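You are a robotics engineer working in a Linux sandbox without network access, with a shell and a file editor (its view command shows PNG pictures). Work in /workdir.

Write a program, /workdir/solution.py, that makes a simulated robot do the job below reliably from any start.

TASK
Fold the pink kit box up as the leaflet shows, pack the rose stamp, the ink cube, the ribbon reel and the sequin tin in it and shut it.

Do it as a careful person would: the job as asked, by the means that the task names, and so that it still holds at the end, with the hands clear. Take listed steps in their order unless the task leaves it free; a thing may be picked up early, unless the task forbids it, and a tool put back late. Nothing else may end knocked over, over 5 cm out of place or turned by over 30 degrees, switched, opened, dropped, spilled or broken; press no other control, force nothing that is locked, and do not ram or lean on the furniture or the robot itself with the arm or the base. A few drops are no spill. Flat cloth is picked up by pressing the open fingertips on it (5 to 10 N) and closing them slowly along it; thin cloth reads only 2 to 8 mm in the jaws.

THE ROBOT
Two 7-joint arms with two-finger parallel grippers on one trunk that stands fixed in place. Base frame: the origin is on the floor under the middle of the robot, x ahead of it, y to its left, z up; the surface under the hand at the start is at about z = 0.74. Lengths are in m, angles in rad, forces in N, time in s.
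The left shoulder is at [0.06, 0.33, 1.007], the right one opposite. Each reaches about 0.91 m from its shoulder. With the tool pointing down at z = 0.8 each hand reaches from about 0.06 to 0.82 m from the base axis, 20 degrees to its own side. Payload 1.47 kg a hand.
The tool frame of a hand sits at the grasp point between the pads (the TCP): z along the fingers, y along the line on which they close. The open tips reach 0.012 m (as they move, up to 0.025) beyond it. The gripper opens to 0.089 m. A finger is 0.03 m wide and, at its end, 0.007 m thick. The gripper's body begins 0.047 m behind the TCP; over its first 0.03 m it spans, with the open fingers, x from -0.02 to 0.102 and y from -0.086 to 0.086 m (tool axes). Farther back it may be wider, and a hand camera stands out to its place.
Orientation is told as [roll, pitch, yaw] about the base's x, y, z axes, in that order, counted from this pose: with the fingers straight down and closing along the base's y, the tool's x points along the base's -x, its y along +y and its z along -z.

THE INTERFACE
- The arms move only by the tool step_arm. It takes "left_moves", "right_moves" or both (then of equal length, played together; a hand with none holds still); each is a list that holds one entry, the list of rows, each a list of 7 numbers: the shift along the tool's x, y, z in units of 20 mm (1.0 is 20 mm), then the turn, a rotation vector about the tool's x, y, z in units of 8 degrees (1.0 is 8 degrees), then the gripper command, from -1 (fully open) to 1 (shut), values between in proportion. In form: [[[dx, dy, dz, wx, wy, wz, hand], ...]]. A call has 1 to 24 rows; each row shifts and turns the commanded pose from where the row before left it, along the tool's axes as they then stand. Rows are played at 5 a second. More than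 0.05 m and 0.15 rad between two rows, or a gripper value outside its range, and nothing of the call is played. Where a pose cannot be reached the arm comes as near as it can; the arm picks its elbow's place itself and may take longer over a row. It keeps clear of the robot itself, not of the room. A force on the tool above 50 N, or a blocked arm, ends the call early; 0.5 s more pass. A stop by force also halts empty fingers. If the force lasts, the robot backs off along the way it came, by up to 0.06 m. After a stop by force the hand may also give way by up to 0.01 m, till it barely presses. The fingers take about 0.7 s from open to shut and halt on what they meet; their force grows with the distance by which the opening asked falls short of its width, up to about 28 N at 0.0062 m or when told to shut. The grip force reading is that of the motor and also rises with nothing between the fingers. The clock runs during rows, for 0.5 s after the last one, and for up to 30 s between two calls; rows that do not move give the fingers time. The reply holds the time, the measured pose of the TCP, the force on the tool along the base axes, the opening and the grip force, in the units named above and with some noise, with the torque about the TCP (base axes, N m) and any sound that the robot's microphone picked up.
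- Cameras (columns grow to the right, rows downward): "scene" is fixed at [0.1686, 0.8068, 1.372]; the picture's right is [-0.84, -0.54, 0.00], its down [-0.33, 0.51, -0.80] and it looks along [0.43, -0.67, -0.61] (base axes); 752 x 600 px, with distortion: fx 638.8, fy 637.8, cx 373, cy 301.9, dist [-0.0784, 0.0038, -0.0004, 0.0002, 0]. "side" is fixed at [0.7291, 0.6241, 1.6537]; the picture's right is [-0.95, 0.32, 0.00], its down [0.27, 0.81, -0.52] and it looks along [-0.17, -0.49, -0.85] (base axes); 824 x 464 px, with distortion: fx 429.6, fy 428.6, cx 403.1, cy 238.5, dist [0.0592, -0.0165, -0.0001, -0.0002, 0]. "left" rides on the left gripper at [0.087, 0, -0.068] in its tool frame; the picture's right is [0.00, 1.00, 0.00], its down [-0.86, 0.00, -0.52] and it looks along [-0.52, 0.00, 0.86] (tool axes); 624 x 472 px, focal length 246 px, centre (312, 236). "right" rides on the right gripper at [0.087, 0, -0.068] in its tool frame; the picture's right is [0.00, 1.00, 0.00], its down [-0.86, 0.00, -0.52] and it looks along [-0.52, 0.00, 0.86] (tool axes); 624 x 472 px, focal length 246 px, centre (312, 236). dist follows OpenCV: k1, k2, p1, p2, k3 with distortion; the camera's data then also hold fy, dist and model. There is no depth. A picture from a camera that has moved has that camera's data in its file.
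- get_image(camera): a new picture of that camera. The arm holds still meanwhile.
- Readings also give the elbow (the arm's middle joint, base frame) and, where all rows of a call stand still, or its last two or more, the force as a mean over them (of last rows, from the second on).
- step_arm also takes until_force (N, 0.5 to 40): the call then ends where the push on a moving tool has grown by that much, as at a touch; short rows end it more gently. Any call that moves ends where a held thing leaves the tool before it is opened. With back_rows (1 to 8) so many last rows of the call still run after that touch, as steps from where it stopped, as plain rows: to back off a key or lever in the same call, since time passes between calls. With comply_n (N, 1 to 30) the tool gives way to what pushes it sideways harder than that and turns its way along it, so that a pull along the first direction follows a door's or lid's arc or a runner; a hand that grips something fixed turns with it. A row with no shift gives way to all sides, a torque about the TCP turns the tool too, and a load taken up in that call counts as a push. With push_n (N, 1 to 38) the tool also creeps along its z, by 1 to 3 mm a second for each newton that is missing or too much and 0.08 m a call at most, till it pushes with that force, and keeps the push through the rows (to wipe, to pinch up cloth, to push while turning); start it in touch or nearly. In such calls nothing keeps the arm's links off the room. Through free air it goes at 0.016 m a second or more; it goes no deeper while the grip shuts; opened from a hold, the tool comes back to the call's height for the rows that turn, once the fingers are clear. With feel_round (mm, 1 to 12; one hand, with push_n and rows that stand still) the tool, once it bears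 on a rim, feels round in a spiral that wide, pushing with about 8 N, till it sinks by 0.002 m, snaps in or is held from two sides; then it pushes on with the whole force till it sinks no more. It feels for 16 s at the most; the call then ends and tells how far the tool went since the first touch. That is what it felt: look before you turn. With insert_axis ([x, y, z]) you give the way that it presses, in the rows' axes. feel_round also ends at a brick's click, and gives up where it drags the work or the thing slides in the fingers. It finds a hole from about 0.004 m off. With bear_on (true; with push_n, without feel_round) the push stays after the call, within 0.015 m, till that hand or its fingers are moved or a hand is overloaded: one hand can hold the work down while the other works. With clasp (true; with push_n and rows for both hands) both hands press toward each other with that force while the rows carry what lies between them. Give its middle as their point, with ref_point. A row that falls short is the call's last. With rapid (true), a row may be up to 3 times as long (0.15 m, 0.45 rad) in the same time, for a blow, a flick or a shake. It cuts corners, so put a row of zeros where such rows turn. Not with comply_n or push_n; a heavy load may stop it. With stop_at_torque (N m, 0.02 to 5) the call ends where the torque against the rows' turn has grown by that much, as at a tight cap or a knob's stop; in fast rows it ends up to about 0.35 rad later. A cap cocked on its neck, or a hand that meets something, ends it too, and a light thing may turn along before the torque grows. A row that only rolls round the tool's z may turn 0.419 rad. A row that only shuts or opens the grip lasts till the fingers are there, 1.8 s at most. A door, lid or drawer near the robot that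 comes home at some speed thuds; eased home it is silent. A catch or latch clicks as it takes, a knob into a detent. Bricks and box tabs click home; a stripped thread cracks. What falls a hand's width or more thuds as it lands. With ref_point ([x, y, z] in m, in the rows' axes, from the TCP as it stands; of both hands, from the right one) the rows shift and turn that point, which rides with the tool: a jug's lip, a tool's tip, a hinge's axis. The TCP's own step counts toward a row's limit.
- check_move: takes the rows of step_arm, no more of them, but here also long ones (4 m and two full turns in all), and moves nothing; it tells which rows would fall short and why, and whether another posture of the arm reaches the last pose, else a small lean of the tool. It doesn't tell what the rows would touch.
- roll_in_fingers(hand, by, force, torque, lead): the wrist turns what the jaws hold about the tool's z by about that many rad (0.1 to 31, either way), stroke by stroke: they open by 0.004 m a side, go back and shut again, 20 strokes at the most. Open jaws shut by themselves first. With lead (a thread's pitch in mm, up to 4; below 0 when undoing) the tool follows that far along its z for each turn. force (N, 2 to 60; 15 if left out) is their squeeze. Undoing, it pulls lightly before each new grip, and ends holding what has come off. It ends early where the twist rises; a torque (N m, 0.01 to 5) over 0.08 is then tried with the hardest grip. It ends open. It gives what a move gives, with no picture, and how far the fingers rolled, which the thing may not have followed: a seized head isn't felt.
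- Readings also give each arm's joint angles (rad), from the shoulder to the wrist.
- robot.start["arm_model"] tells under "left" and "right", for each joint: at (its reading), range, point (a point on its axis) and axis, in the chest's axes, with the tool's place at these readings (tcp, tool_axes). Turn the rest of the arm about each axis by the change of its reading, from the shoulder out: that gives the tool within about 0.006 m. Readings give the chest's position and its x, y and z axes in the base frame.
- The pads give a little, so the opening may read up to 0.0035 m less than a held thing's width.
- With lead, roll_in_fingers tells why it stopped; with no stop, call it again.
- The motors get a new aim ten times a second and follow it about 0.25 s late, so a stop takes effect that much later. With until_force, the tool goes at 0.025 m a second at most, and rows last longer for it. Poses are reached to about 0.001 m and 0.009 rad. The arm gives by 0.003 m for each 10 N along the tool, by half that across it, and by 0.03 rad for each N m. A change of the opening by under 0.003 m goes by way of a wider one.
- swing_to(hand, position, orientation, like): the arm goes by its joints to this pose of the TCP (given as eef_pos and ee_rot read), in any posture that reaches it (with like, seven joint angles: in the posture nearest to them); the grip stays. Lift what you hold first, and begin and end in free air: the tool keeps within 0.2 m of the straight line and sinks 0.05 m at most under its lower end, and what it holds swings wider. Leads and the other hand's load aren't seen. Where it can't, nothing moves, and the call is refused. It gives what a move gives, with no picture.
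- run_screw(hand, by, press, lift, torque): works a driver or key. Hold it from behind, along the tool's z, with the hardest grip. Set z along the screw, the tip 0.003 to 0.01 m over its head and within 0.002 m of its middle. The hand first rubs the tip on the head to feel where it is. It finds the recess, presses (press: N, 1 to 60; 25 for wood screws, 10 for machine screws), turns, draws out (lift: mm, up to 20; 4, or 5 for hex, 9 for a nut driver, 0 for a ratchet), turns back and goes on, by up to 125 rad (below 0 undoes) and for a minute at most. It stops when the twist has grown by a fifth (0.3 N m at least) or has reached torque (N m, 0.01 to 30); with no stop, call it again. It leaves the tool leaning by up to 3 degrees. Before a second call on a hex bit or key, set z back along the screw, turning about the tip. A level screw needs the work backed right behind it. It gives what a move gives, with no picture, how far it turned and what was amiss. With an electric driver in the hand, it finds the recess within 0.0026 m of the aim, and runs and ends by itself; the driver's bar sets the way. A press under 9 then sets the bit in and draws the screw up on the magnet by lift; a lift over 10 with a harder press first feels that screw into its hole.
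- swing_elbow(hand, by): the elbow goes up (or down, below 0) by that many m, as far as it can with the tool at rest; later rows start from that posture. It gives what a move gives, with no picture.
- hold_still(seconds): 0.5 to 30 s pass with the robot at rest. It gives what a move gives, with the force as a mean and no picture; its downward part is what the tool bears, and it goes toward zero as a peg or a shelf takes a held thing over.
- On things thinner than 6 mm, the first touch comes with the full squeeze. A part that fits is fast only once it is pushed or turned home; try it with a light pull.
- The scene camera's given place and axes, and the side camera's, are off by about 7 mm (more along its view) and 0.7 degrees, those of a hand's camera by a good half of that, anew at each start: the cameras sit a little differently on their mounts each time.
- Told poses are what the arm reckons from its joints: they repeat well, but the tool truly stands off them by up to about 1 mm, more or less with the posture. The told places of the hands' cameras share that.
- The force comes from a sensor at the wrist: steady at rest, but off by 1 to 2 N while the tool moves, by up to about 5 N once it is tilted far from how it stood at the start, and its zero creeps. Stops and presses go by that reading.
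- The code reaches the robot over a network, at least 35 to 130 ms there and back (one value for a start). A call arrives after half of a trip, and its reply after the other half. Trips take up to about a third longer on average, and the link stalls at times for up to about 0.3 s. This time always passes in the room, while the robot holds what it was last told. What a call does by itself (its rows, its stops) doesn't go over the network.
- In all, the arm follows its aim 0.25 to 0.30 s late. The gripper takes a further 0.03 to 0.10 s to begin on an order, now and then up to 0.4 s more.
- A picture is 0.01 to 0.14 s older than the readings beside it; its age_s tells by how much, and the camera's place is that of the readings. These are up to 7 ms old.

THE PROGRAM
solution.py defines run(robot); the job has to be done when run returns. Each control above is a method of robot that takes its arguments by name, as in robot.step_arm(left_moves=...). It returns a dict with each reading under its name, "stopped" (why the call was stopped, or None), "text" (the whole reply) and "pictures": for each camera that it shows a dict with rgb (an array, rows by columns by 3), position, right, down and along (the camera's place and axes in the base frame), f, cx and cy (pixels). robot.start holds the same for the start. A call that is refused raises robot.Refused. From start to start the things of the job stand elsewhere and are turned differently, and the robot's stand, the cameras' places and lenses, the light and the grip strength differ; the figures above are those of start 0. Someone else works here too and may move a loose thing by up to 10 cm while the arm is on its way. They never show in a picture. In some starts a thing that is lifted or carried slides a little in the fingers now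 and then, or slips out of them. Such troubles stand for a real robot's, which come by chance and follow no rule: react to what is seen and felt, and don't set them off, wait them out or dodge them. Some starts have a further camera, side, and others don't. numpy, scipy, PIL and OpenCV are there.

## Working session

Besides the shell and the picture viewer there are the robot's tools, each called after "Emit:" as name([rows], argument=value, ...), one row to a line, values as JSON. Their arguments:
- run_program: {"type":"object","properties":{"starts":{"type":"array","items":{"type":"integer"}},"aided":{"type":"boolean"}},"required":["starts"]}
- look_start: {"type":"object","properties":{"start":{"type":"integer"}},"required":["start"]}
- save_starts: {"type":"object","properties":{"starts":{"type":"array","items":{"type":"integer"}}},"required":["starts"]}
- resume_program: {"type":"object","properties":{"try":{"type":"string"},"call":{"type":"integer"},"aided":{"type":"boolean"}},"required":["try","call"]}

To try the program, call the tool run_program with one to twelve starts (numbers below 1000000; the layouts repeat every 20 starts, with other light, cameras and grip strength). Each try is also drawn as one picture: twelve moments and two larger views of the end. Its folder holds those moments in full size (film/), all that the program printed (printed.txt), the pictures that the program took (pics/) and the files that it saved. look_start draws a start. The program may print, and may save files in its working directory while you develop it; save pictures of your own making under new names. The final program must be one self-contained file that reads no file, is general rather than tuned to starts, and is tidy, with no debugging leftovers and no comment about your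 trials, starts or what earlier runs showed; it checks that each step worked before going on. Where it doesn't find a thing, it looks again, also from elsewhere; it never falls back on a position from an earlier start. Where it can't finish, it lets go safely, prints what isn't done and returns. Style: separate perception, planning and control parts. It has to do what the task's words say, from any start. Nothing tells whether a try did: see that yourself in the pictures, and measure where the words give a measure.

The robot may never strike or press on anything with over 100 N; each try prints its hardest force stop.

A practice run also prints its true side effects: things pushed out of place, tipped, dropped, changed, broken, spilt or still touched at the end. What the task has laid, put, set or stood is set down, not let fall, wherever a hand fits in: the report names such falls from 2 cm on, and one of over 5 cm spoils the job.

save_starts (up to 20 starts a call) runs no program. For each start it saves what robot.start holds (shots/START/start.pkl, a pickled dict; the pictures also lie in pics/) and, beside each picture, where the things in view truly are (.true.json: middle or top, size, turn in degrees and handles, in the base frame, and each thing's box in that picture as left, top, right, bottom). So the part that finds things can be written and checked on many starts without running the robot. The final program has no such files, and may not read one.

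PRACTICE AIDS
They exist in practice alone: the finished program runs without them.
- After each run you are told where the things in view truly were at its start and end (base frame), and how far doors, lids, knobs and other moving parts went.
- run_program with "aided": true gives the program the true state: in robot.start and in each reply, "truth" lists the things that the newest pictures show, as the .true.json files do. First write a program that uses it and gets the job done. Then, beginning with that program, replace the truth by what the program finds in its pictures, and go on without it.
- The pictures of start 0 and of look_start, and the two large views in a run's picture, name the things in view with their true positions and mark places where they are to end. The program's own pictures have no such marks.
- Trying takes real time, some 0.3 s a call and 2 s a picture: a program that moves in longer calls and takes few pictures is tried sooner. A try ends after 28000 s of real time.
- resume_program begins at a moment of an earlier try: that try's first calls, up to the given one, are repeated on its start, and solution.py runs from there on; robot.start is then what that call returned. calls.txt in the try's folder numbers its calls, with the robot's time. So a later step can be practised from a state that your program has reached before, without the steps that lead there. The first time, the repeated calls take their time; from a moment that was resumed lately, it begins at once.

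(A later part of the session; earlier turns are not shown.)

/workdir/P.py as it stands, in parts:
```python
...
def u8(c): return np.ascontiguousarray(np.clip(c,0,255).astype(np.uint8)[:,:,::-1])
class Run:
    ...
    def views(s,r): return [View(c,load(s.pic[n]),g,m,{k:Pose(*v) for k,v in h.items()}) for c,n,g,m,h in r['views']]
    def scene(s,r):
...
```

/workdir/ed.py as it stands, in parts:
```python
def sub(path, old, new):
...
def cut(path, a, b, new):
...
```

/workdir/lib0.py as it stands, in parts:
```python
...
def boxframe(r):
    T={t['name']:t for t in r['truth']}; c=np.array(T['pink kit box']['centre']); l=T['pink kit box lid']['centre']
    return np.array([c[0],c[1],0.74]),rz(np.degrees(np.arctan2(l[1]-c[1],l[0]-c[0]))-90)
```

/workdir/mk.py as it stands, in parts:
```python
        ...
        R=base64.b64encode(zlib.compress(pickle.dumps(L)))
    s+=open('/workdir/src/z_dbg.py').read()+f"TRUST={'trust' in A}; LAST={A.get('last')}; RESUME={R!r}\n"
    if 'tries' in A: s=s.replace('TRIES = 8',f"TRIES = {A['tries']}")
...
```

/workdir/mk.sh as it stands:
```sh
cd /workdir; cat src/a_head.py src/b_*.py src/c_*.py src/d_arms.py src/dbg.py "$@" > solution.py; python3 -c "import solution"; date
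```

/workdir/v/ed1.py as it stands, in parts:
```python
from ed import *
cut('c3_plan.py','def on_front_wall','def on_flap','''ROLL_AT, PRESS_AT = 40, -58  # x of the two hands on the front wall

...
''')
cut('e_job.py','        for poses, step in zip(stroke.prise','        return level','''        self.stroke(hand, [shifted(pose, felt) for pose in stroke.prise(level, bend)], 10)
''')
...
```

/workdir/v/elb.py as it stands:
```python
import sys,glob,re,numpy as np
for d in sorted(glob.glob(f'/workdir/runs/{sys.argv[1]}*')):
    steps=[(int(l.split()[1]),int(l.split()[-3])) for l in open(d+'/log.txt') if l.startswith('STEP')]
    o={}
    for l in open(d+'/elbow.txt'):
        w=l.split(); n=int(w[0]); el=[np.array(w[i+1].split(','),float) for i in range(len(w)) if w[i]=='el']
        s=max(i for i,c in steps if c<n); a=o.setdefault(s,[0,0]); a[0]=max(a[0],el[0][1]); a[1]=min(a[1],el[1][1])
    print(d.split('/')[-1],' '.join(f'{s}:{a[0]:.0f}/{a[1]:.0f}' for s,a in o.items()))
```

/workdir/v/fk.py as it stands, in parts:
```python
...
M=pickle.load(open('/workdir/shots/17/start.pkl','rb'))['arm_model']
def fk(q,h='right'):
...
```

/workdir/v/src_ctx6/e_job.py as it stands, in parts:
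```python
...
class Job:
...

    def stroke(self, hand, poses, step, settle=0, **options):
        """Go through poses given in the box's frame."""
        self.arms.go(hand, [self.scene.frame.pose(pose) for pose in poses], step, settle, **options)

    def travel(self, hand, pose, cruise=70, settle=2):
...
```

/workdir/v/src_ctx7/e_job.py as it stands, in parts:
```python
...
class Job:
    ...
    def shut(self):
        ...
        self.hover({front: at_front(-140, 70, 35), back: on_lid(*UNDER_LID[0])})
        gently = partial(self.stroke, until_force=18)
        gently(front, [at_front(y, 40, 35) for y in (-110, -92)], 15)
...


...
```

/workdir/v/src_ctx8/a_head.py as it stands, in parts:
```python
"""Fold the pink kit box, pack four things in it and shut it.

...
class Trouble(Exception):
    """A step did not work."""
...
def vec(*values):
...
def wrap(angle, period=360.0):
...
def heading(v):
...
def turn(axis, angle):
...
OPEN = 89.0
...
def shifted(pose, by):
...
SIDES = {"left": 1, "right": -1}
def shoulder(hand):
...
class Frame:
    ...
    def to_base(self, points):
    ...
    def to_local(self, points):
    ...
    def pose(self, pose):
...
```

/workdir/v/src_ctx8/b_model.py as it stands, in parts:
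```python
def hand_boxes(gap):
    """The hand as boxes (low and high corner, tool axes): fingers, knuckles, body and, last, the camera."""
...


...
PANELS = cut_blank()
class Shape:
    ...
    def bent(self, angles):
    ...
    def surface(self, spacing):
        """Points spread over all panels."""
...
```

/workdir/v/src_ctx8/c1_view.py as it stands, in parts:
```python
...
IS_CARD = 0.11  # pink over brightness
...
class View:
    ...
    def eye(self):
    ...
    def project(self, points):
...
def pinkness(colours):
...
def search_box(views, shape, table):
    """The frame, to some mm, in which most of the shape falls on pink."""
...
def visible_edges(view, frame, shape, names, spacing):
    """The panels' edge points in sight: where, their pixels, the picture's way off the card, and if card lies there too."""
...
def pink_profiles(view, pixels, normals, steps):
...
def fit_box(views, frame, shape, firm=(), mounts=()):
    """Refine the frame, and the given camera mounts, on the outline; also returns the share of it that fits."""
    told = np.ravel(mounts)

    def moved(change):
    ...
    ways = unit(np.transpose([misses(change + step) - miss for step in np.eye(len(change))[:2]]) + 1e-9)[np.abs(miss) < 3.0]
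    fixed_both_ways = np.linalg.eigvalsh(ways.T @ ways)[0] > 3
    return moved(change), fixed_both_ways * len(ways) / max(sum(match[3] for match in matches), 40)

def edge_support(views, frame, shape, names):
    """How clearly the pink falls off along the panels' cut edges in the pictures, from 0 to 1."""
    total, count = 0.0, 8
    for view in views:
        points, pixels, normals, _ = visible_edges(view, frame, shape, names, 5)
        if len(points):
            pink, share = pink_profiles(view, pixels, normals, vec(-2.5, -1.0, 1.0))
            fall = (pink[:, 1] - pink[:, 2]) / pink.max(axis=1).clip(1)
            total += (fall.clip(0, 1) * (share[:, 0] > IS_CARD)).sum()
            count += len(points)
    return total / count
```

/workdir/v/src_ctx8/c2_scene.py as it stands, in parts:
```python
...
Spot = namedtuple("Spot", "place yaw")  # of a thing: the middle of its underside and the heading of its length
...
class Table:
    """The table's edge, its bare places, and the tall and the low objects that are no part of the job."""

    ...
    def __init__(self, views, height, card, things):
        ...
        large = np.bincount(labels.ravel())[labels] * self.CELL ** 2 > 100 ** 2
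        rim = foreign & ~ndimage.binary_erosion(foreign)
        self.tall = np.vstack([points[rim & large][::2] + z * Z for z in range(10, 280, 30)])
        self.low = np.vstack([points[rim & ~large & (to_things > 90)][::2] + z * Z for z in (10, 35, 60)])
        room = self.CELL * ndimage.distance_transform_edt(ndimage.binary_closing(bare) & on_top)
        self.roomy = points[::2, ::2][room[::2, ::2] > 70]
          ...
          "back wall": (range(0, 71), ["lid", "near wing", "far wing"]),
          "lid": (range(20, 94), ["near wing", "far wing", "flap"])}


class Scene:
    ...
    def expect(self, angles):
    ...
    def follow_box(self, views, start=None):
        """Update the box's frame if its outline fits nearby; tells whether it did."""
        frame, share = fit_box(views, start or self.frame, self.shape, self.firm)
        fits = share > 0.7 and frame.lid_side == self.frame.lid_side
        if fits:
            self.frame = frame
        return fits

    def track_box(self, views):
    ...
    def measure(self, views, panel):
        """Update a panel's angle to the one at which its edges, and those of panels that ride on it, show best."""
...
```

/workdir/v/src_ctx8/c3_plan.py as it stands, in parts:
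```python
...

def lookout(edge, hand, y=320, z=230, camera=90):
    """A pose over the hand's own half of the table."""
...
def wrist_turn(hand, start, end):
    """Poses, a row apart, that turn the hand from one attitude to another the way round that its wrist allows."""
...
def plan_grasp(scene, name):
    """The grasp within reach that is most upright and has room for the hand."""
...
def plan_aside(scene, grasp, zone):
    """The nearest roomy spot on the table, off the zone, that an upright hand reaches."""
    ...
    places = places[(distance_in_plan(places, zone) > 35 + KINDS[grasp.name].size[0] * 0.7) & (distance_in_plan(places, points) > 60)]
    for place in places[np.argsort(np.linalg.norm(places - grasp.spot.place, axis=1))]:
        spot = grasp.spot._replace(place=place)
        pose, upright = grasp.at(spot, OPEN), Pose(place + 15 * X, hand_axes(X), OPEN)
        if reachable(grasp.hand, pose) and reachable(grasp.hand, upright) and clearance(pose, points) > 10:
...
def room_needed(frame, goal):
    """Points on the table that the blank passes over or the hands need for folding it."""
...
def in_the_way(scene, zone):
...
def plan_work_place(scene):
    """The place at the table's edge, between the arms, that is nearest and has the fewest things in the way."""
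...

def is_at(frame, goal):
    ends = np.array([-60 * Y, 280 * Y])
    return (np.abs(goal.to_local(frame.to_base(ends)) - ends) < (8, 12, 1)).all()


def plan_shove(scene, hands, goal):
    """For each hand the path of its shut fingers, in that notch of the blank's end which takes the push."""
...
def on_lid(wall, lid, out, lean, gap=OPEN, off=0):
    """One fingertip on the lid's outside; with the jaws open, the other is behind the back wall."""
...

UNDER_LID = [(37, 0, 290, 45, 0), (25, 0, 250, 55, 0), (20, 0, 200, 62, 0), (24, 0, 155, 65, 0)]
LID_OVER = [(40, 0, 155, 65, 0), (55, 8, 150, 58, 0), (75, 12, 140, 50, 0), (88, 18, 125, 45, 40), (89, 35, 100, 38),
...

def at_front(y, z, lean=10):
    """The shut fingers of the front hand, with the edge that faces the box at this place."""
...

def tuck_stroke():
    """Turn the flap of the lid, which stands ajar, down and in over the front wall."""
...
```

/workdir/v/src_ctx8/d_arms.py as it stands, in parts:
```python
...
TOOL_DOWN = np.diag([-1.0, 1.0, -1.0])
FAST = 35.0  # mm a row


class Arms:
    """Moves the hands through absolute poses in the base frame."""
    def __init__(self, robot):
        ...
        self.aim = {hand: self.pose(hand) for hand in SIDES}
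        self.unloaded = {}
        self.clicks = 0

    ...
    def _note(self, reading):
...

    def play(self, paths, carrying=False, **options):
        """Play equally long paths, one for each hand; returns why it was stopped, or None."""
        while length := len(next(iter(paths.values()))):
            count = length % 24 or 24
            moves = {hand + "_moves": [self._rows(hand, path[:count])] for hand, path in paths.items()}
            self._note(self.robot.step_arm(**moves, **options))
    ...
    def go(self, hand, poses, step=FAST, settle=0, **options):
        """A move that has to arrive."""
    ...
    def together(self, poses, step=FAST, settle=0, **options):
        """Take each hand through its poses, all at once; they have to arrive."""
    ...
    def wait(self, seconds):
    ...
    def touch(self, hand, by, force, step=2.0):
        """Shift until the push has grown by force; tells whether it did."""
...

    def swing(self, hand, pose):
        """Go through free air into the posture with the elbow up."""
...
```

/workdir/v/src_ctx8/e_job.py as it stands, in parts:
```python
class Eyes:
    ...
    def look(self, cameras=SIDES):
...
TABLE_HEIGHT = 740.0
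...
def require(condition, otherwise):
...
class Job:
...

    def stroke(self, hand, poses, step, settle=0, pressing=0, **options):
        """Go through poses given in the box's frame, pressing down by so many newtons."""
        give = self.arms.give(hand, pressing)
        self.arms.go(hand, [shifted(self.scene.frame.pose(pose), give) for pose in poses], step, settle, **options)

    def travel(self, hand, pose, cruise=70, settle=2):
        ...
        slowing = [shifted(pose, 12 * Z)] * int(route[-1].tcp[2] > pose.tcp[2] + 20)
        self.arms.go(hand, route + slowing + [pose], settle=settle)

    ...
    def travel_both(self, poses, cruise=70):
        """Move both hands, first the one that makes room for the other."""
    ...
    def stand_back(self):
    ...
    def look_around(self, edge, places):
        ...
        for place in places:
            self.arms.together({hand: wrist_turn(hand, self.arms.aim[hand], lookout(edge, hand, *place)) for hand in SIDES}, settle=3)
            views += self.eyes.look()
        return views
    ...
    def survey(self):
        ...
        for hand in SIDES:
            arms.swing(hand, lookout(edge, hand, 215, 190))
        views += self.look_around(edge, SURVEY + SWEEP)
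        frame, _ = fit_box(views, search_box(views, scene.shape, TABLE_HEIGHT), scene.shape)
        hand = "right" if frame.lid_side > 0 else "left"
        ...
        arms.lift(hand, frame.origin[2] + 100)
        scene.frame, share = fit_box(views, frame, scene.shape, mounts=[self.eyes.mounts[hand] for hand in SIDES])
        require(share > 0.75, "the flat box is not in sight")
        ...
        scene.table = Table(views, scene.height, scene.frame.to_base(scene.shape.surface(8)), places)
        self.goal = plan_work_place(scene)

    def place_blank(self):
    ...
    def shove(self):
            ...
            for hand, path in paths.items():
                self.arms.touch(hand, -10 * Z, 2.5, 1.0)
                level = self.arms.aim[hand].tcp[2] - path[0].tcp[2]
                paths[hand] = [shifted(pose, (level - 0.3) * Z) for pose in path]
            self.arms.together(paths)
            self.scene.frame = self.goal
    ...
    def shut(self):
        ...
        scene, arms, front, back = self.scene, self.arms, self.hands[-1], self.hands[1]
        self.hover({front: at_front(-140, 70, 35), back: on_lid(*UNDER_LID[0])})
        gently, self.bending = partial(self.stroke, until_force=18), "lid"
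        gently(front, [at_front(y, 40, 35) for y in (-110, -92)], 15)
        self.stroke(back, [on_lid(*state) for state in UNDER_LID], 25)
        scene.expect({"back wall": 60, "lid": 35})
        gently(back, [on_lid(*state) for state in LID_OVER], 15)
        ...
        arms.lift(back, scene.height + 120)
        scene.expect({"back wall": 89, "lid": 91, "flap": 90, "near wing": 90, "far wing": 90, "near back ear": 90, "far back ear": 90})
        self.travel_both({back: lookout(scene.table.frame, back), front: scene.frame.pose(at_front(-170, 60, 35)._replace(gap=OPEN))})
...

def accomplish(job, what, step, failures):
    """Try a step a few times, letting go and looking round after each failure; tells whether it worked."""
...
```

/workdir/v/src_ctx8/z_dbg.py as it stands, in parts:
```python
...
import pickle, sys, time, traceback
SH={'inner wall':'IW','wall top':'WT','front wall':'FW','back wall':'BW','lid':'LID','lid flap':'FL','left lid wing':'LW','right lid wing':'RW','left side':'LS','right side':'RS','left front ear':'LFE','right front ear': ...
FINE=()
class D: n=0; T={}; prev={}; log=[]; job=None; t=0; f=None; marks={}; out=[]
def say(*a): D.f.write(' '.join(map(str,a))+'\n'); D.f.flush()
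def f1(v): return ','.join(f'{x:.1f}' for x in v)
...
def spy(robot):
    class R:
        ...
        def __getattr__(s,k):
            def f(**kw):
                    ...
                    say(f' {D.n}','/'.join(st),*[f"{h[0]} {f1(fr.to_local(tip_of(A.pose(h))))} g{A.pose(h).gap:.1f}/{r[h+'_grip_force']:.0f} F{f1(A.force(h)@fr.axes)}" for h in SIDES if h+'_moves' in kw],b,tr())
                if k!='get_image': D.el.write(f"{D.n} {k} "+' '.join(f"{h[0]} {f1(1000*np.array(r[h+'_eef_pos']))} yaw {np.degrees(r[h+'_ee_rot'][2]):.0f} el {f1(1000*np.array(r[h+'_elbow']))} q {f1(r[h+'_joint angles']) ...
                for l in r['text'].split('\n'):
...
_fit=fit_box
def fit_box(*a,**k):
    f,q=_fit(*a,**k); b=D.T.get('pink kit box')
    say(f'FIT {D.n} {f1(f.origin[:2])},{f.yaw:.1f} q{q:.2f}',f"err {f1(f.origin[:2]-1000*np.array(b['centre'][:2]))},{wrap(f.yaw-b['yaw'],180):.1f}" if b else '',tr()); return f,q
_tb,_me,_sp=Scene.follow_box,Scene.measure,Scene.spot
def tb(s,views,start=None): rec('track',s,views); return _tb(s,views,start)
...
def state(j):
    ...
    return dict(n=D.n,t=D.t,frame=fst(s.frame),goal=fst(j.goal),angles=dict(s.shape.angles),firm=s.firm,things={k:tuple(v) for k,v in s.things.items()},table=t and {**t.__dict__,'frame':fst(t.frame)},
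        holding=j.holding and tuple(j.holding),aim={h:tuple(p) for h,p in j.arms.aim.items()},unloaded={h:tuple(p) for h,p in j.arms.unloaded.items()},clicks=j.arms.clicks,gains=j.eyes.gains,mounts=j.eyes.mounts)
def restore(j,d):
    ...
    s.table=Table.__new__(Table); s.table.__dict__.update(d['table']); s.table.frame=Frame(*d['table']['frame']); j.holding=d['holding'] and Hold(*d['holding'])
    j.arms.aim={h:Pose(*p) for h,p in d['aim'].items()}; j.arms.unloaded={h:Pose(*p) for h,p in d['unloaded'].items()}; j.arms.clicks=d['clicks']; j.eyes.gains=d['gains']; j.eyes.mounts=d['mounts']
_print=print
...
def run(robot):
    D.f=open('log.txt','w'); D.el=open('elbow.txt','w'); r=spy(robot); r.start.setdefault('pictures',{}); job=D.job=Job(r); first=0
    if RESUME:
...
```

```bash
cd /workdir && cat > v/e.py <<'E'
from ed import *
# is_at -> geometry
cut('c3_plan.py','def is_at(frame, goal):','def plan_shove','')
sub('a_head.py','def hand_boxes(gap):','''def is_at(frame, goal):
    ends = np.array([-60 * Y, 280 * Y])
    return (np.abs(goal.to_local(frame.to_base(ends)) - ends) < (8, 12, 1)).all()


def hand_boxes(gap):''')
# fit
sub('c1_view.py','''    """Refine the frame, and the given camera mounts, on the outline; also returns the share of it that fits."""''',
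'''    """Refine the frame, and the given camera mounts, on the outline.

    Also returns the share of the outline that fits, and whether that part fixes the frame in both directions.
    """''')
sub('c1_view.py','''    fixed_both_ways = np.linalg.eigvalsh(ways.T @ ways)[0] > 3
    return moved(change), fixed_both_ways * len(ways) / max(sum(match[3] for match in matches), 40)''',
'''    return moved(change), len(ways) / max(sum(match[3] for match in matches), 40), np.linalg.eigvalsh(ways.T @ ways)[0] > 3''')
sub('c2_scene.py','''        """Update the box's frame if its outline fits nearby; tells whether it did."""
        frame, share = fit_box(views, start or self.frame, self.shape, self.firm)
        fits = share > 0.7 and frame.lid_side == self.frame.lid_side
        if fits:
            self.frame = frame
        return fits
''','''        """Tells whether the box's outline fits nearby, and updates its frame where the pictures fix that."""
        frame, share, fixed = fit_box(views, start or self.frame, self.shape, self.firm)
        fits = share > 0.7 and frame.lid_side == self.frame.lid_side
        if fits and fixed:
            self.frame = frame
        return fits and is_at(frame, self.frame)
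''')
sub('e_job.py','frame, _ = fit_box(views, search_box(views, scene.shape, TABLE_HEIGHT), scene.shape)','frame = fit_box(views, search_box(views, scene.shape, TABLE_HEIGHT), scene.shape)[0]')
sub('e_job.py','scene.frame, share = fit_box(','scene.frame, share, _ = fit_box(')
sub('z_dbg.py',"f,q=_fit(*a,**k)","f,q,fx=_fit(*a,**k)")
sub('z_dbg.py',"q{q:.2f}',","q{q:.2f}'+'*'*(not fx),")
sub('z_dbg.py',"return f,q\n","return f,q,fx\n")
# hinge edges out of the gauge
sub('c1_view.py','''    """How clearly the pink falls off along the panels' cut edges in the pictures, from 0 to 1."""
    total, count = 0.0, 8
    for view in views:
        points, pixels, normals, _ = visible_edges(view, frame, shape, names, 5)
        if len(points):
            pink, share = pink_profiles(view, pixels, normals, vec(-2.5, -1.0, 1.0))
            fall = (pink[:, 1] - pink[:, 2]) / pink.max(axis=1).clip(1)
            total += (fall.clip(0, 1) * (share[:, 0] > IS_CARD)).sum()
            count += len(points)
''','''    """How clearly the pink falls off along the panels' edges, away from the first one's crease, from 0 to 1."""
    total, count = 0.0, 8
    (axes, shift), panel = shape.placing[names[0]], PANELS[names[0]]
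    for view in views:
        points, pixels, normals, _ = visible_edges(view, frame, shape, names, 5)
        moving = ((points - shift) @ axes - panel.hinge) @ panel.out > 1
        if moving.any():
            pink, share = pink_profiles(view, pixels[moving], normals[moving], vec(-2.5, -1.0, 1.0))
            fall = (pink[:, 1] - pink[:, 2]) / pink.max(axis=1).clip(1)
            total += (fall.clip(0, 1) * (share[:, 0] > IS_CARD)).sum()
            count += moving.sum()
''')
# table
sub('c2_scene.py','''        rim = foreign & ~ndimage.binary_erosion(foreign)
        self.tall = np.vstack([points[rim & large][::2] + z * Z for z in range(10, 280, 30)])
        self.low = np.vstack([points[rim & ~large & (to_things > 90)][::2] + z * Z for z in (10, 35, 60)])
''','''        rim = foreign & ~ndimage.binary_erosion(foreign, np.ones((3, 3))) & (np.indices(foreign.shape).sum(axis=0) % 2 == 0)
        self.tall = np.vstack([points[rim & large] + z * Z for z in range(10, 280, 30)])
        self.low = np.vstack([points[rim & ~large & (to_things > 90)] + z * Z for z in (10, 35, 60)])
        along = points[0, (bare & on_top).sum(axis=0) * self.CELL > 100, 1]
        self.ends = {hand: (side * along).max() for hand, side in SIDES.items()}
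''')
sub('c2_scene.py',"The table's edge, its bare places,","The table's edge and ends, its bare places,")
# set aside
sub('c3_plan.py','''    for place in places[np.argsort(np.linalg.norm(places - grasp.spot.place, axis=1))]:
        spot = grasp.spot._replace(place=place)
''','''    for place, spin in product(places[np.argsort(np.linalg.norm(places - grasp.spot.place, axis=1))], (0, 60, -60)):
        spot = Spot(place, grasp.spot.yaw + spin)
''')
# elbow
sub('c3_plan.py','def lookout(edge','''def elbow_shifted(model, joints, by):
    """About the joint angles that shift the elbow by so many mm along y and leave the tool where it is."""
    axes, shift, screws = np.eye(3), 0 * Z, []
    for angle, axis, point in zip(np.degrees(joints - model["at"]), model["axis"], 1000 * np.array(model["point"])):
        screws.append((axes @ axis, axes @ point + shift))
        axes, shift = axes @ turn(axis, angle), shift + axes @ (point - turn(axis, angle) @ point)
    ways, points = np.swapaxes(screws, 0, 1)
    idle = np.linalg.svd(np.hstack([ways, np.cross(points, ways)]).T)[2][-1]
    speed = idle[:3] @ np.cross(ways[:3], points[3] - points[:3]) @ Y
    return joints + idle * np.clip(by / speed, -0.8, 0.8)


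def elbow_up(hand, pose):
    """About the joint angles that reach an upright pose with the elbow on top."""
    side, wrist = SIDES[hand], pose.tcp - 250 * pose.axes[:, 2] - shoulder(hand)
    inward = -side * heading(wrist)
    roll = wrap(inward + side * heading(pose.axes[:, 0]))
    stretch = (np.linalg.norm(wrist[:2]) - 400) / 200
    return vec(np.radians(inward), 0.1 + 0.6 * stretch, 0, 2.1 - 0.8 * stretch, 0, 1.0, np.radians(roll))


def lookout(edge''')
cut('d_arms.py','    def swing(self, hand, pose):',None,'''    def swing(self, hand, pose, joints):
        """Go through free air to a pose, in the posture nearest to these joint angles."""
        self._note(self.robot.swing_to(
            hand=hand, position=(pose.tcp / 1000).tolist(), like=joints.tolist(),
            orientation=Rotation.from_matrix(pose.axes @ TOOL_DOWN).as_euler("xyz").tolist()))
        self.aim[hand] = self.pose(hand)._replace(gap=self.aim[hand].gap)
        if self.reading["stopped"]:
            raise Trouble(self.reading["stopped"])

    def mind_elbow(self, hand):
        """Draw the elbow in if it nears the table's end, where a wall may stand; returns how many rows are safe to play."""
        def outward():
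            return SIDES[hand] * 1000 * self.reading[hand + "_elbow"][1]

        limit = self.table_ends[hand] - ELBOW_ROOM
        if outward() > limit - 2 * ELBOW_DRIFT:
            joints = np.array(self.reading[hand + "_joint angles"])
            with suppress(self.robot.Refused):
                self.swing(hand, self.aim[hand], elbow_shifted(self.models[hand], joints, -50 * SIDES[hand]))
        return max(2, int((limit - outward()) / ELBOW_DRIFT))


''')
sub('d_arms.py','FAST = 35.0  # mm a row\n','FAST = 35.0  # mm a row\nELBOW_DRIFT = 14.0  # mm a row, at most\nELBOW_ROOM = 125.0\n')
sub('d_arms.py','''        self.unloaded = {}
''','''        self.models = robot.start["arm_model"]
        self.table_ends = dict.fromkeys(SIDES, 500.0)
        self.unloaded = {}
''')
sub('d_arms.py','def play(self, paths, carrying=False, **options):','def play(self, paths, carrying=False, in_air=False, **options):')
sub('d_arms.py','''            count = length % 24 or 24
''','''            count = min([length % 24 or 24] + [self.mind_elbow(hand) for hand in paths if in_air])
''')
sub('e_job.py','self.arms.go(hand, route + slowing + [pose], settle=settle)','self.arms.go(hand, route + slowing + [pose], settle=settle, in_air=True)')
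sub('e_job.py','''            self.arms.together({hand: wrist_turn(hand, self.arms.aim[hand], lookout(edge, hand, *place)) for hand in SIDES}, settle=3)
''','''            poses = {hand: wrist_turn(hand, self.arms.aim[hand], lookout(edge, hand, *place)) for hand in SIDES}
            self.arms.together(poses, settle=3, in_air=True)
''')
sub('e_job.py','''            arms.swing(hand, lookout(edge, hand, 215, 190))
''','''            pose = lookout(edge, hand, 215, 190)
            arms.swing(hand, pose, elbow_up(hand, pose))
''')
sub('e_job.py','''        self.goal = plan_work_place(scene)
''','''        arms.table_ends = scene.table.ends
        self.goal = plan_work_place(scene)
''')
sub('e_job.py','''    def stroke(self, hand, poses, step, settle=0, pressing=0, **options):
        """Go through poses given in the box's frame, pressing down by so many newtons."""
        give = self.arms.give(hand, pressing)
        self.arms.go(hand, [shifted(self.scene.frame.pose(pose), give) for pose in poses], step, settle, **options)
''','''    def stroke(self, hand, poses, step, settle=0, **options):
        """Go through poses given in the box's frame."""
        self.arms.go(hand, [self.scene.frame.pose(pose) for pose in poses], step, settle, **options)
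''')
# shove
sub('e_job.py','''                self.arms.touch(hand, -10 * Z, 2.5, 1.0)
                level = self.arms.aim[hand].tcp[2] - path[0].tcp[2]
                paths[hand] = [shifted(pose, (level - 0.3) * Z) for pose in path]
''','''                over_table = self.arms.touch(hand, -10 * Z, 2.5, 1.0)
                level = self.arms.aim[hand].tcp[2] - path[0].tcp[2] - 0.3 if over_table else 0.3
                paths[hand] = [shifted(pose, level * Z) for pose in path]
''')
# shut
cut('c3_plan.py','UNDER_LID = ','def at_front','''BEHIND_LID = (37, 0, 215, 20, 0, 45)
LID_OVER = [(37, 0, 170, 35, 0, 40), (37, 0, 152, 35, 0, 10), (55, 3, 150, 38, 0, 3), (75, 12, 140, 42, 0), (88, 18, 125, 45, 40),
            (89, 35, 100, 38), (89, 48, 86, 34), (89, 60, 86, 31), (88, 70, 86, 29.5), (88, 70, 91, 29.5)]


''')
sub('e_job.py','back: on_lid(*UNDER_LID[0])','back: on_lid(*BEHIND_LID)')
sub('e_job.py','''        self.stroke(back, [on_lid(*state) for state in UNDER_LID], 25)
''','')
sub('z_dbg.py',"clicks=j.arms.clicks,","clicks=j.arms.clicks,models=j.arms.models,")
sub('z_dbg.py',"j.arms.clicks=d['clicks'];","j.arms.clicks=d['clicks']; j.arms.models=d['models']; j.arms.table_ends=s.table.ends;")
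sub('z_dbg.py',"r.start.setdefault('pictures',{});","r.start.setdefault('pictures',{}); r.start.setdefault('arm_model',{});")
sub('z_dbg.py',"                if k!='get_image': D.el","                if k=='swing_to': say(f' {D.n} SWING',kw['hand'],f1(1000*np.array(r[kw['hand']+'_elbow'])),'off',f1(1000*(np.array(r[kw['hand']+'_eef_pos'])-kw['position'])))\n                if k!='get_image': D.el")
E
cp v/e.py v/a.py; ./py v/a.py && cat > v/a.py <<'E'
import sys; sys.path.insert(0,'/workdir/v')
from fk import *
for h in SIDES:
  for q in ([-0.5,0.3,0.7,2.3,0.6,0.6,-0.3],[0.5,-0.3,-0.2,2.5,-0.1,1.0,-0.1],[0.7,-0.4,-0.6,2.3,-0.2,1.2,1.8],[-0.6,0.1,0.7,2.3,0.7,0.8,-0.3],[-.1,.8,0,1.3,0,.9,0]):
    q=np.array(q); q2=elbow_shifted(M[h],q,-50*SIDES[h]); P,A,t,R=fk(q,h)
    f=lambda x:np.r_[fk(x,h)[2]-t,200*(fk(x,h)[3]-R).ravel(),0.01*(x-q2)]
    q3=optimize.least_squares(f,q2).x
    print(h,P[3],fk(q3,h)[0][3],q3,'mid dev',fk((q+q3)/2,h)[2]-t)
out={}
for d in sorted(glob.glob('runs/057*')+glob.glob('runs/047*')):
    R=Run(d[5:])
    for r in R.log:
        if r['kind']=='measure':
            p=r['args'][0]; S=R.scene(r); ls=S.frame.lid_side
            n=p.replace('near','left' if ls>0 else 'right').replace('far','right' if ls>0 else 'left').replace('wing','lid wing').replace('flap','lid flap')
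            t=r['T'].get('pink kit box '+n,{}).get('now'); 
            if t is not None: out.setdefault(p,[]).append(round(S.measure(R.views(r),p)-t))
for k,v in out.items(): print(k,v)
E
./py v/a.py
```

```text
Traceback (most recent call last):
  File "/workdir/v/a.py", line 4, in <module>
    sub('a_head.py','def hand_boxes(gap):','''def is_at(frame, goal):
    ~~~^^^^^^^^^^^^^^^^^^^^^^^^^^^^^^^^^^^^^^^^^^^^^^^^^^^^^^^^^^^^^^
  File "/workdir/ed.py", line 2, in sub
    path='/workdir/src/'+path; s=open(path).read(); assert s.count(old)==1,(path,old[:60],s.count(old)); open(path,'w').write(s.replace(old,new))
                                                           ^^^^^^^^^^^^^^^
AssertionError: ('/workdir/src/a_head.py', 'def hand_boxes(gap):', 0)
Traceback (most recent call last):
  File "/workdir/v/a.py", line 3, in <module>
    cut('c3_plan.py','def is_at(frame, goal):','def plan_shove','')
    ~~~^^^^^^^^^^^^^^^^^^^^^^^^^^^^^^^^^^^^^^^^^^^^^^^^^^^^^^^^^^^^
  File "/workdir/ed.py", line 5, in cut
    path='/workdir/src/'+path; s=open(path).read(); assert s.count(a)==1,(path,a,s.count(a)); i=s.index(a); j=s.index(b,i+1) if b else len(s); open(path,'w').write(s[:i]+new+s[j:])
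                                                           ^^^^^^^^^^^^^
AssertionError: ('/workdir/src/c3_plan.py', 'def is_at(frame, goal):', 0)
```

```bash
cd /workdir && grep -n "def hand_boxes" src/*.py; cp v/src_ctx8/*.py src/ && sed -i "s/sub('a_head.py','def hand_boxes/sub('b_model.py','def hand_boxes/" v/e.py && ./py v/e.py && ./py mk.py trust tries=3; diff -rq src v/src_ctx8
```

```text
src/b_model.py:1:def hand_boxes(gap):
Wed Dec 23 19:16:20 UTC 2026
1726 lines
Files src/b_model.py and v/src_ctx8/b_model.py differ
Files src/c1_view.py and v/src_ctx8/c1_view.py differ
Files src/c2_scene.py and v/src_ctx8/c2_scene.py differ
Files src/c3_plan.py and v/src_ctx8/c3_plan.py differ
Files src/d_arms.py and v/src_ctx8/d_arms.py differ
Files src/e_job.py and v/src_ctx8/e_job.py differ
Files src/z_dbg.py and v/src_ctx8/z_dbg.py differ
```

```bash
cd /workdir && cat > v/b.py <<'E'
import sys; sys.path.insert(0,'/workdir/v')
from fk import *
for h in ('right',):
  for q in ([-0.5,0.3,0.7,2.3,0.6,0.6,-0.3],[0.5,-0.3,-0.2,2.5,-0.1,1.0,-0.1],[0.7,-0.4,-0.6,2.3,-0.2,1.2,1.8],[-0.6,0.1,0.7,2.3,0.7,0.8,-0.3],[-.1,.8,0,1.3,0,.9,0]):
    q=np.array(q); q2=elbow_shifted(M[h],q,-50*SIDES[h]); P,A,t,R=fk(q,h)
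    f=lambda x:np.r_[fk(x,h)[2]-t,200*(fk(x,h)[3]-R).ravel(),0.01*(x-q2)]
    q3=optimize.least_squares(f,q2).x
    print(h,P[3],fk(q3,h)[0][3],q3,'mid dev',fk((q+q3)/2,h)[2]-t)
out={}
for d in sorted(glob.glob('runs/057*')+glob.glob('runs/047*')):
    R=Run(d[5:])
    for r in R.log:
        if r['kind']=='measure':
            p=r['args'][0]; S=R.scene(r); ls=S.frame.lid_side
            n=p.replace('near','left' if ls>0 else 'right').replace('far','right' if ls>0 else 'left').replace('wing','lid wing').replace('flap','lid flap')
            t=r['T'].get('pink kit box '+n,{}).get('now'); 
            if t is not None: out.setdefault(p,[]).append(round(S.measure(R.views(r),p)-t))
for k,v in out.items(): print(k,v)
E
./py v/b.py
```

```text
right [ 185.8  -360.26 1275.03] [ 179.9  -320.48 1279.24] [-0.    0.24  0.19  2.28  0.79  0.69 -0.43] mid dev [-2.61 -1.24 -5.55]
right [  32.15 -357.13 1302.08] [  18.6  -311.23 1301.13] [-0.05 -0.31  0.33  2.5   0.08  1.   -0.25] mid dev [0.38 0.27 3.8 ]
right [  22.36 -400.48 1293.7 ] [  17.77 -357.44 1300.34] [ 0.31 -0.34 -0.26  2.3  -0.05  1.18  1.67] mid dev [-0.33 -0.33  2.98]
right [ 136.15 -341.19 1294.5 ] [ 135.22 -326.31 1294.94] [-0.04  0.08  0.13  2.29  0.76  0.83 -0.34] mid dev [-0.64 -0.23 -2.14]
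right [ 305.47 -354.68 1173.48] [ 311.03 -305.59 1165.02] [ 0.18  0.85 -0.43  1.29  0.39  0.94 -0.2 ] mid dev [-3.67 -1.33 -8.04]
far side [1, 0, -2, 0, 0, 0, 0, 0, 0, 0, 1, 1]
near side [-2, 1, 2, 0, -1, 0, 0, 0, -1, -1, -2]
far back ear [0, 0, 0, 0, -2, 0, 0, 1, 2, 3, -3]
near back ear [0, 0, 0, 2, -2, 0, 2, 2, 2, 2, -4]
near front ear [0, 0, 2, 2, 2, 2, 2, 1, 0, 0, 1]
far front ear [1, 1, 0, 1, 3, 0, 2, 0, 2, 2, 2]
wall top [96, 26, 60, -44, 58, 32, 34, 44]
front wall [-2, 0, 8, 2, 7, 1, 0, 1, 1, 1]
far wing [-1, -1, 0, 0, 1, -1]
near wing [0, 0, -1, 1, 0, 0]
flap [3, 1, 3, 2, 2, 3]
back wall [0, 0, 1, 0, 0, 0]
lid [0, -5, -1, -3]
```

```bash
cd /workdir && cat > v/b.py <<'E'
from P import *
ims=[]
for d in ('057_start63','057_start69','057_start70','057_start73'):
    R=Run(d); r=[x for x in R.log if x['kind']=='measure' and x['args'][0]=='lid'][0]; V=R.views(r); S=R.scene(r)
    print(d,r['T']['pink kit box lid']['now'],r['T']['pink kit box back wall']['now'])
    for v in V:
        print((100*np.array([edge_support([v],S.frame,S.shape.bent({'lid':a}),['lid','near wing','far wing','flap']) for a in range(74,94)])).astype(int))
        im=cv2.resize(u8(v.rgb),None,fx=2,fy=2)
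        for a,c in ((91,(255,0,0)),(84,(0,200,0))):
            for p in visible_edges(v,S.frame,S.shape.bent({'lid':a}),['lid','near wing','far wing','flap'],10)[1]: cv2.circle(im,tuple(int(2*x+.5) for x in p),1,c,-1)
        c=(2*v.project(S.frame.to_base([[0,0,40]]))[0]).astype(int); x0=np.clip(c[0]-300,0,648); y0=np.clip(c[1]-200,0,544)
        if d[-2:] in('69','73'): ims.append(im[y0:y0+400,x0:x0+600])
cv2.imwrite('v/a.png',np.vstack([np.hstack(ims[:2]),np.hstack(ims[2:])]))
E
./py v/b.py
```

```text
057_start63 91.5 88.4
[16 16 14 14 12 15 13 17 17 17 18 15 17 17 18 18 18 18 19 17]
[ 1  2  3  3  1  1  0  0  0  0  0  0  3 29 21 11 27 40 25 16]
057_start69 92.0 87.7
[27 28 29 30 32 33 34 35 36 37 39 38 38 36 36 34 33 30 29 31]
[ 0  1  3  2  0  1  0  0  0  0  0  0  1 29 24 14 24 37 23 15]
057_start70 91.9 87.7
[26 26 25 25 25 27 26 30 32 32 34 32 33 35 35 33 32 30 29 28]
[ 1  1  1  4  0  2  0  0  0  0  0  0  2 30 25 16 26 40 24 16]
057_start73 91.2 88.6
[20 20 23 22 25 25 27 28 29 32 33 36 37 38 38 38 33 27 27 23]
[ 1  1  4  2  0  1  0  0  0  0  0  0  2 34 24 10 28 40 23 15]
```

View /workdir/v/a.png

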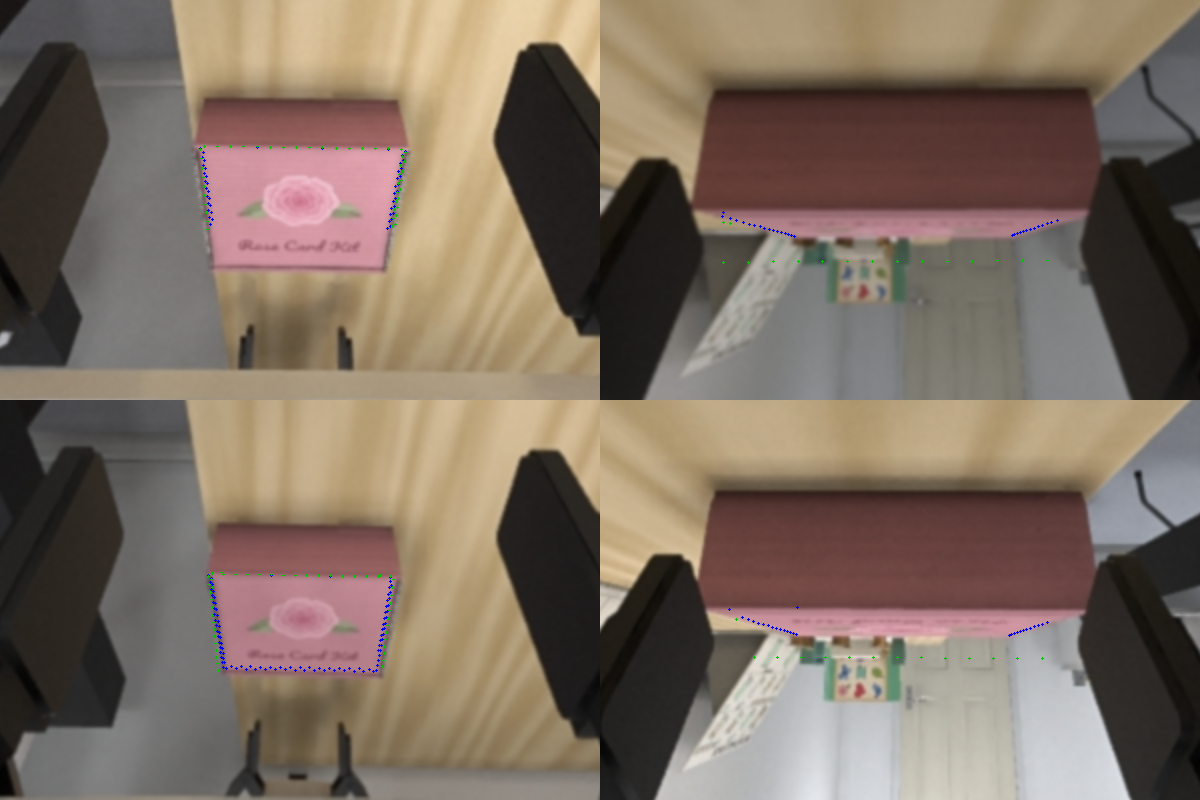

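```bash
cd /workdir && cat > v/e.py <<'E'
from ed import *
sub('c2_scene.py',''',
          "lid": (range(20, 94), ["near wing", "far wing", "flap"])}''','}')
sub('c1_view.py','''    return total / count

''','''    return total / count


def lid_gap(view, frame):
    """How far card shows above the front wall, in a picture taken level with its top."""
    x, z = np.meshgrid(np.arange(-50, 51, 5), np.arange(54, 100))
    colours = view.colours(view.project(frame.to_base(np.dstack([x, np.full(x.shape, -80), z]))))
    return (np.median(pinkness(colours), axis=1) > IS_CARD).sum()

''')
sub('e_job.py','gently, self.bending = partial(self.stroke, until_force=18), "lid"','gently = partial(self.stroke, until_force=18)')
cut('e_job.py','        scene.expect({"back wall": 89, "lid": 91','def accomplish','''        self.travel_both({back: lookout(scene.table.frame, back), front: scene.frame.pose(LEVEL_WITH_LID)})
        arms.wait(5)
        gap = lid_gap(*self.eyes.look([front]), scene.frame)
        require(gap < 7, f"the lid stands {gap} mm ajar")
        self.stand_back()


''')
sub('c3_plan.py','def tuck_stroke():','LEVEL_WITH_LID = at_front(-170, 45, 35)._replace(gap=OPEN)\n\n\ndef tuck_stroke():')
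sub('z_dbg.py','_tb,_me,_sp=','_lg=lid_gap\ndef lid_gap(*a): g=_lg(*a); say("MEASURE",D.n,"lidgap",g,"true",true_angle("lid",1),true_angle("back wall",1)); return g\n_tb,_me,_sp=')
E
./py v/e.py; cat > v/b.py <<'E'
from P import *
p=LEVEL_WITH_LID; print(p.tcp+p.axes@[87,0,-68], min((p.tcp+p.axes@np.array(c))[2] for lo,hi in hand_boxes(OPEN) for c in product(*zip(lo,hi))))
for d in ('057_start63','057_start69','057_start70','057_start73'):
    R=Run(d); r=[x for x in R.log if x['kind']=='measure' and x['args'][0]=='lid'][0]; V=R.views(r); S=R.scene(r); print(lid_gap(V[1],S.frame),S.frame.to_local(V[1].eye))
for d in ('057_start68','057_start69','047_start40'):
    R=Run(d); r=[x for x in R.log if x['kind']=='spot'][4]; V=R.views([x for x in R.log if x['kind']=='spot'][0]); S=R.scene(r)
    S.table=Table(V,S.height,S.frame.to_base(S.shape.surface(8)),np.array([s.place for s in S.things.values()])); print(S.table.ends,len(S.table.tall),len(S.table.low))
    goal=plan_work_place(S); zone=room_needed(S.frame,goal)
    for n in in_the_way(S,zone): t=time.time(); g=plan_grasp(S,n); print(n,g.spot,plan_aside(S,g,zone),time.time()-t)
E
./py v/b.py
```

```text
[   0.   -306.53   62.15] 34.86827891542335
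11 [   1.13 -305.37   78.06]
10 [  -5.44 -299.02   75.7 ]
10 [  -3.47 -302.4    76.24]
11 [  -4.96 -305.39   77.51]
{'left': np.float64(756.0), 'right': np.float64(652.0)} 7371 354
sequin tin Spot(place=array([642.5 ,  31.5 , 738.64]), yaw=0.0) Spot(place=array([556.  , 352.  , 738.64]), yaw=60.0) 0.2577545642852783
{'left': np.float64(756.0), 'right': np.float64(544.0)} 5571 330
ink cube Spot(place=array([490.5 , 422.  , 739.74]), yaw=np.float64(-70.66979924387854)) Spot(place=array([484.  , 456.  , 739.74]), yaw=np.float64(-70.66979924387854)) 0.04667854309082031
{'left': np.float64(756.0), 'right': np.float64(548.0)} 3699 267
rose stamp Spot(place=array([ 634.  , -253.5 ,  740.14]), yaw=np.float64(-25.628211314807277)) Spot(place=array([ 660.  , -272.  ,  740.14]), yaw=np.float64(-25.628211314807277)) 0.04342913627624512
```

```bash
cd /workdir && sed -i 's/at_front(-170, 45, 35)/at_front(-170, 40, 35)/' src/c3_plan.py && ./py mk.py tries=3
```

```text
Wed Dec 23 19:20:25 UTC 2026
1737 lines
```

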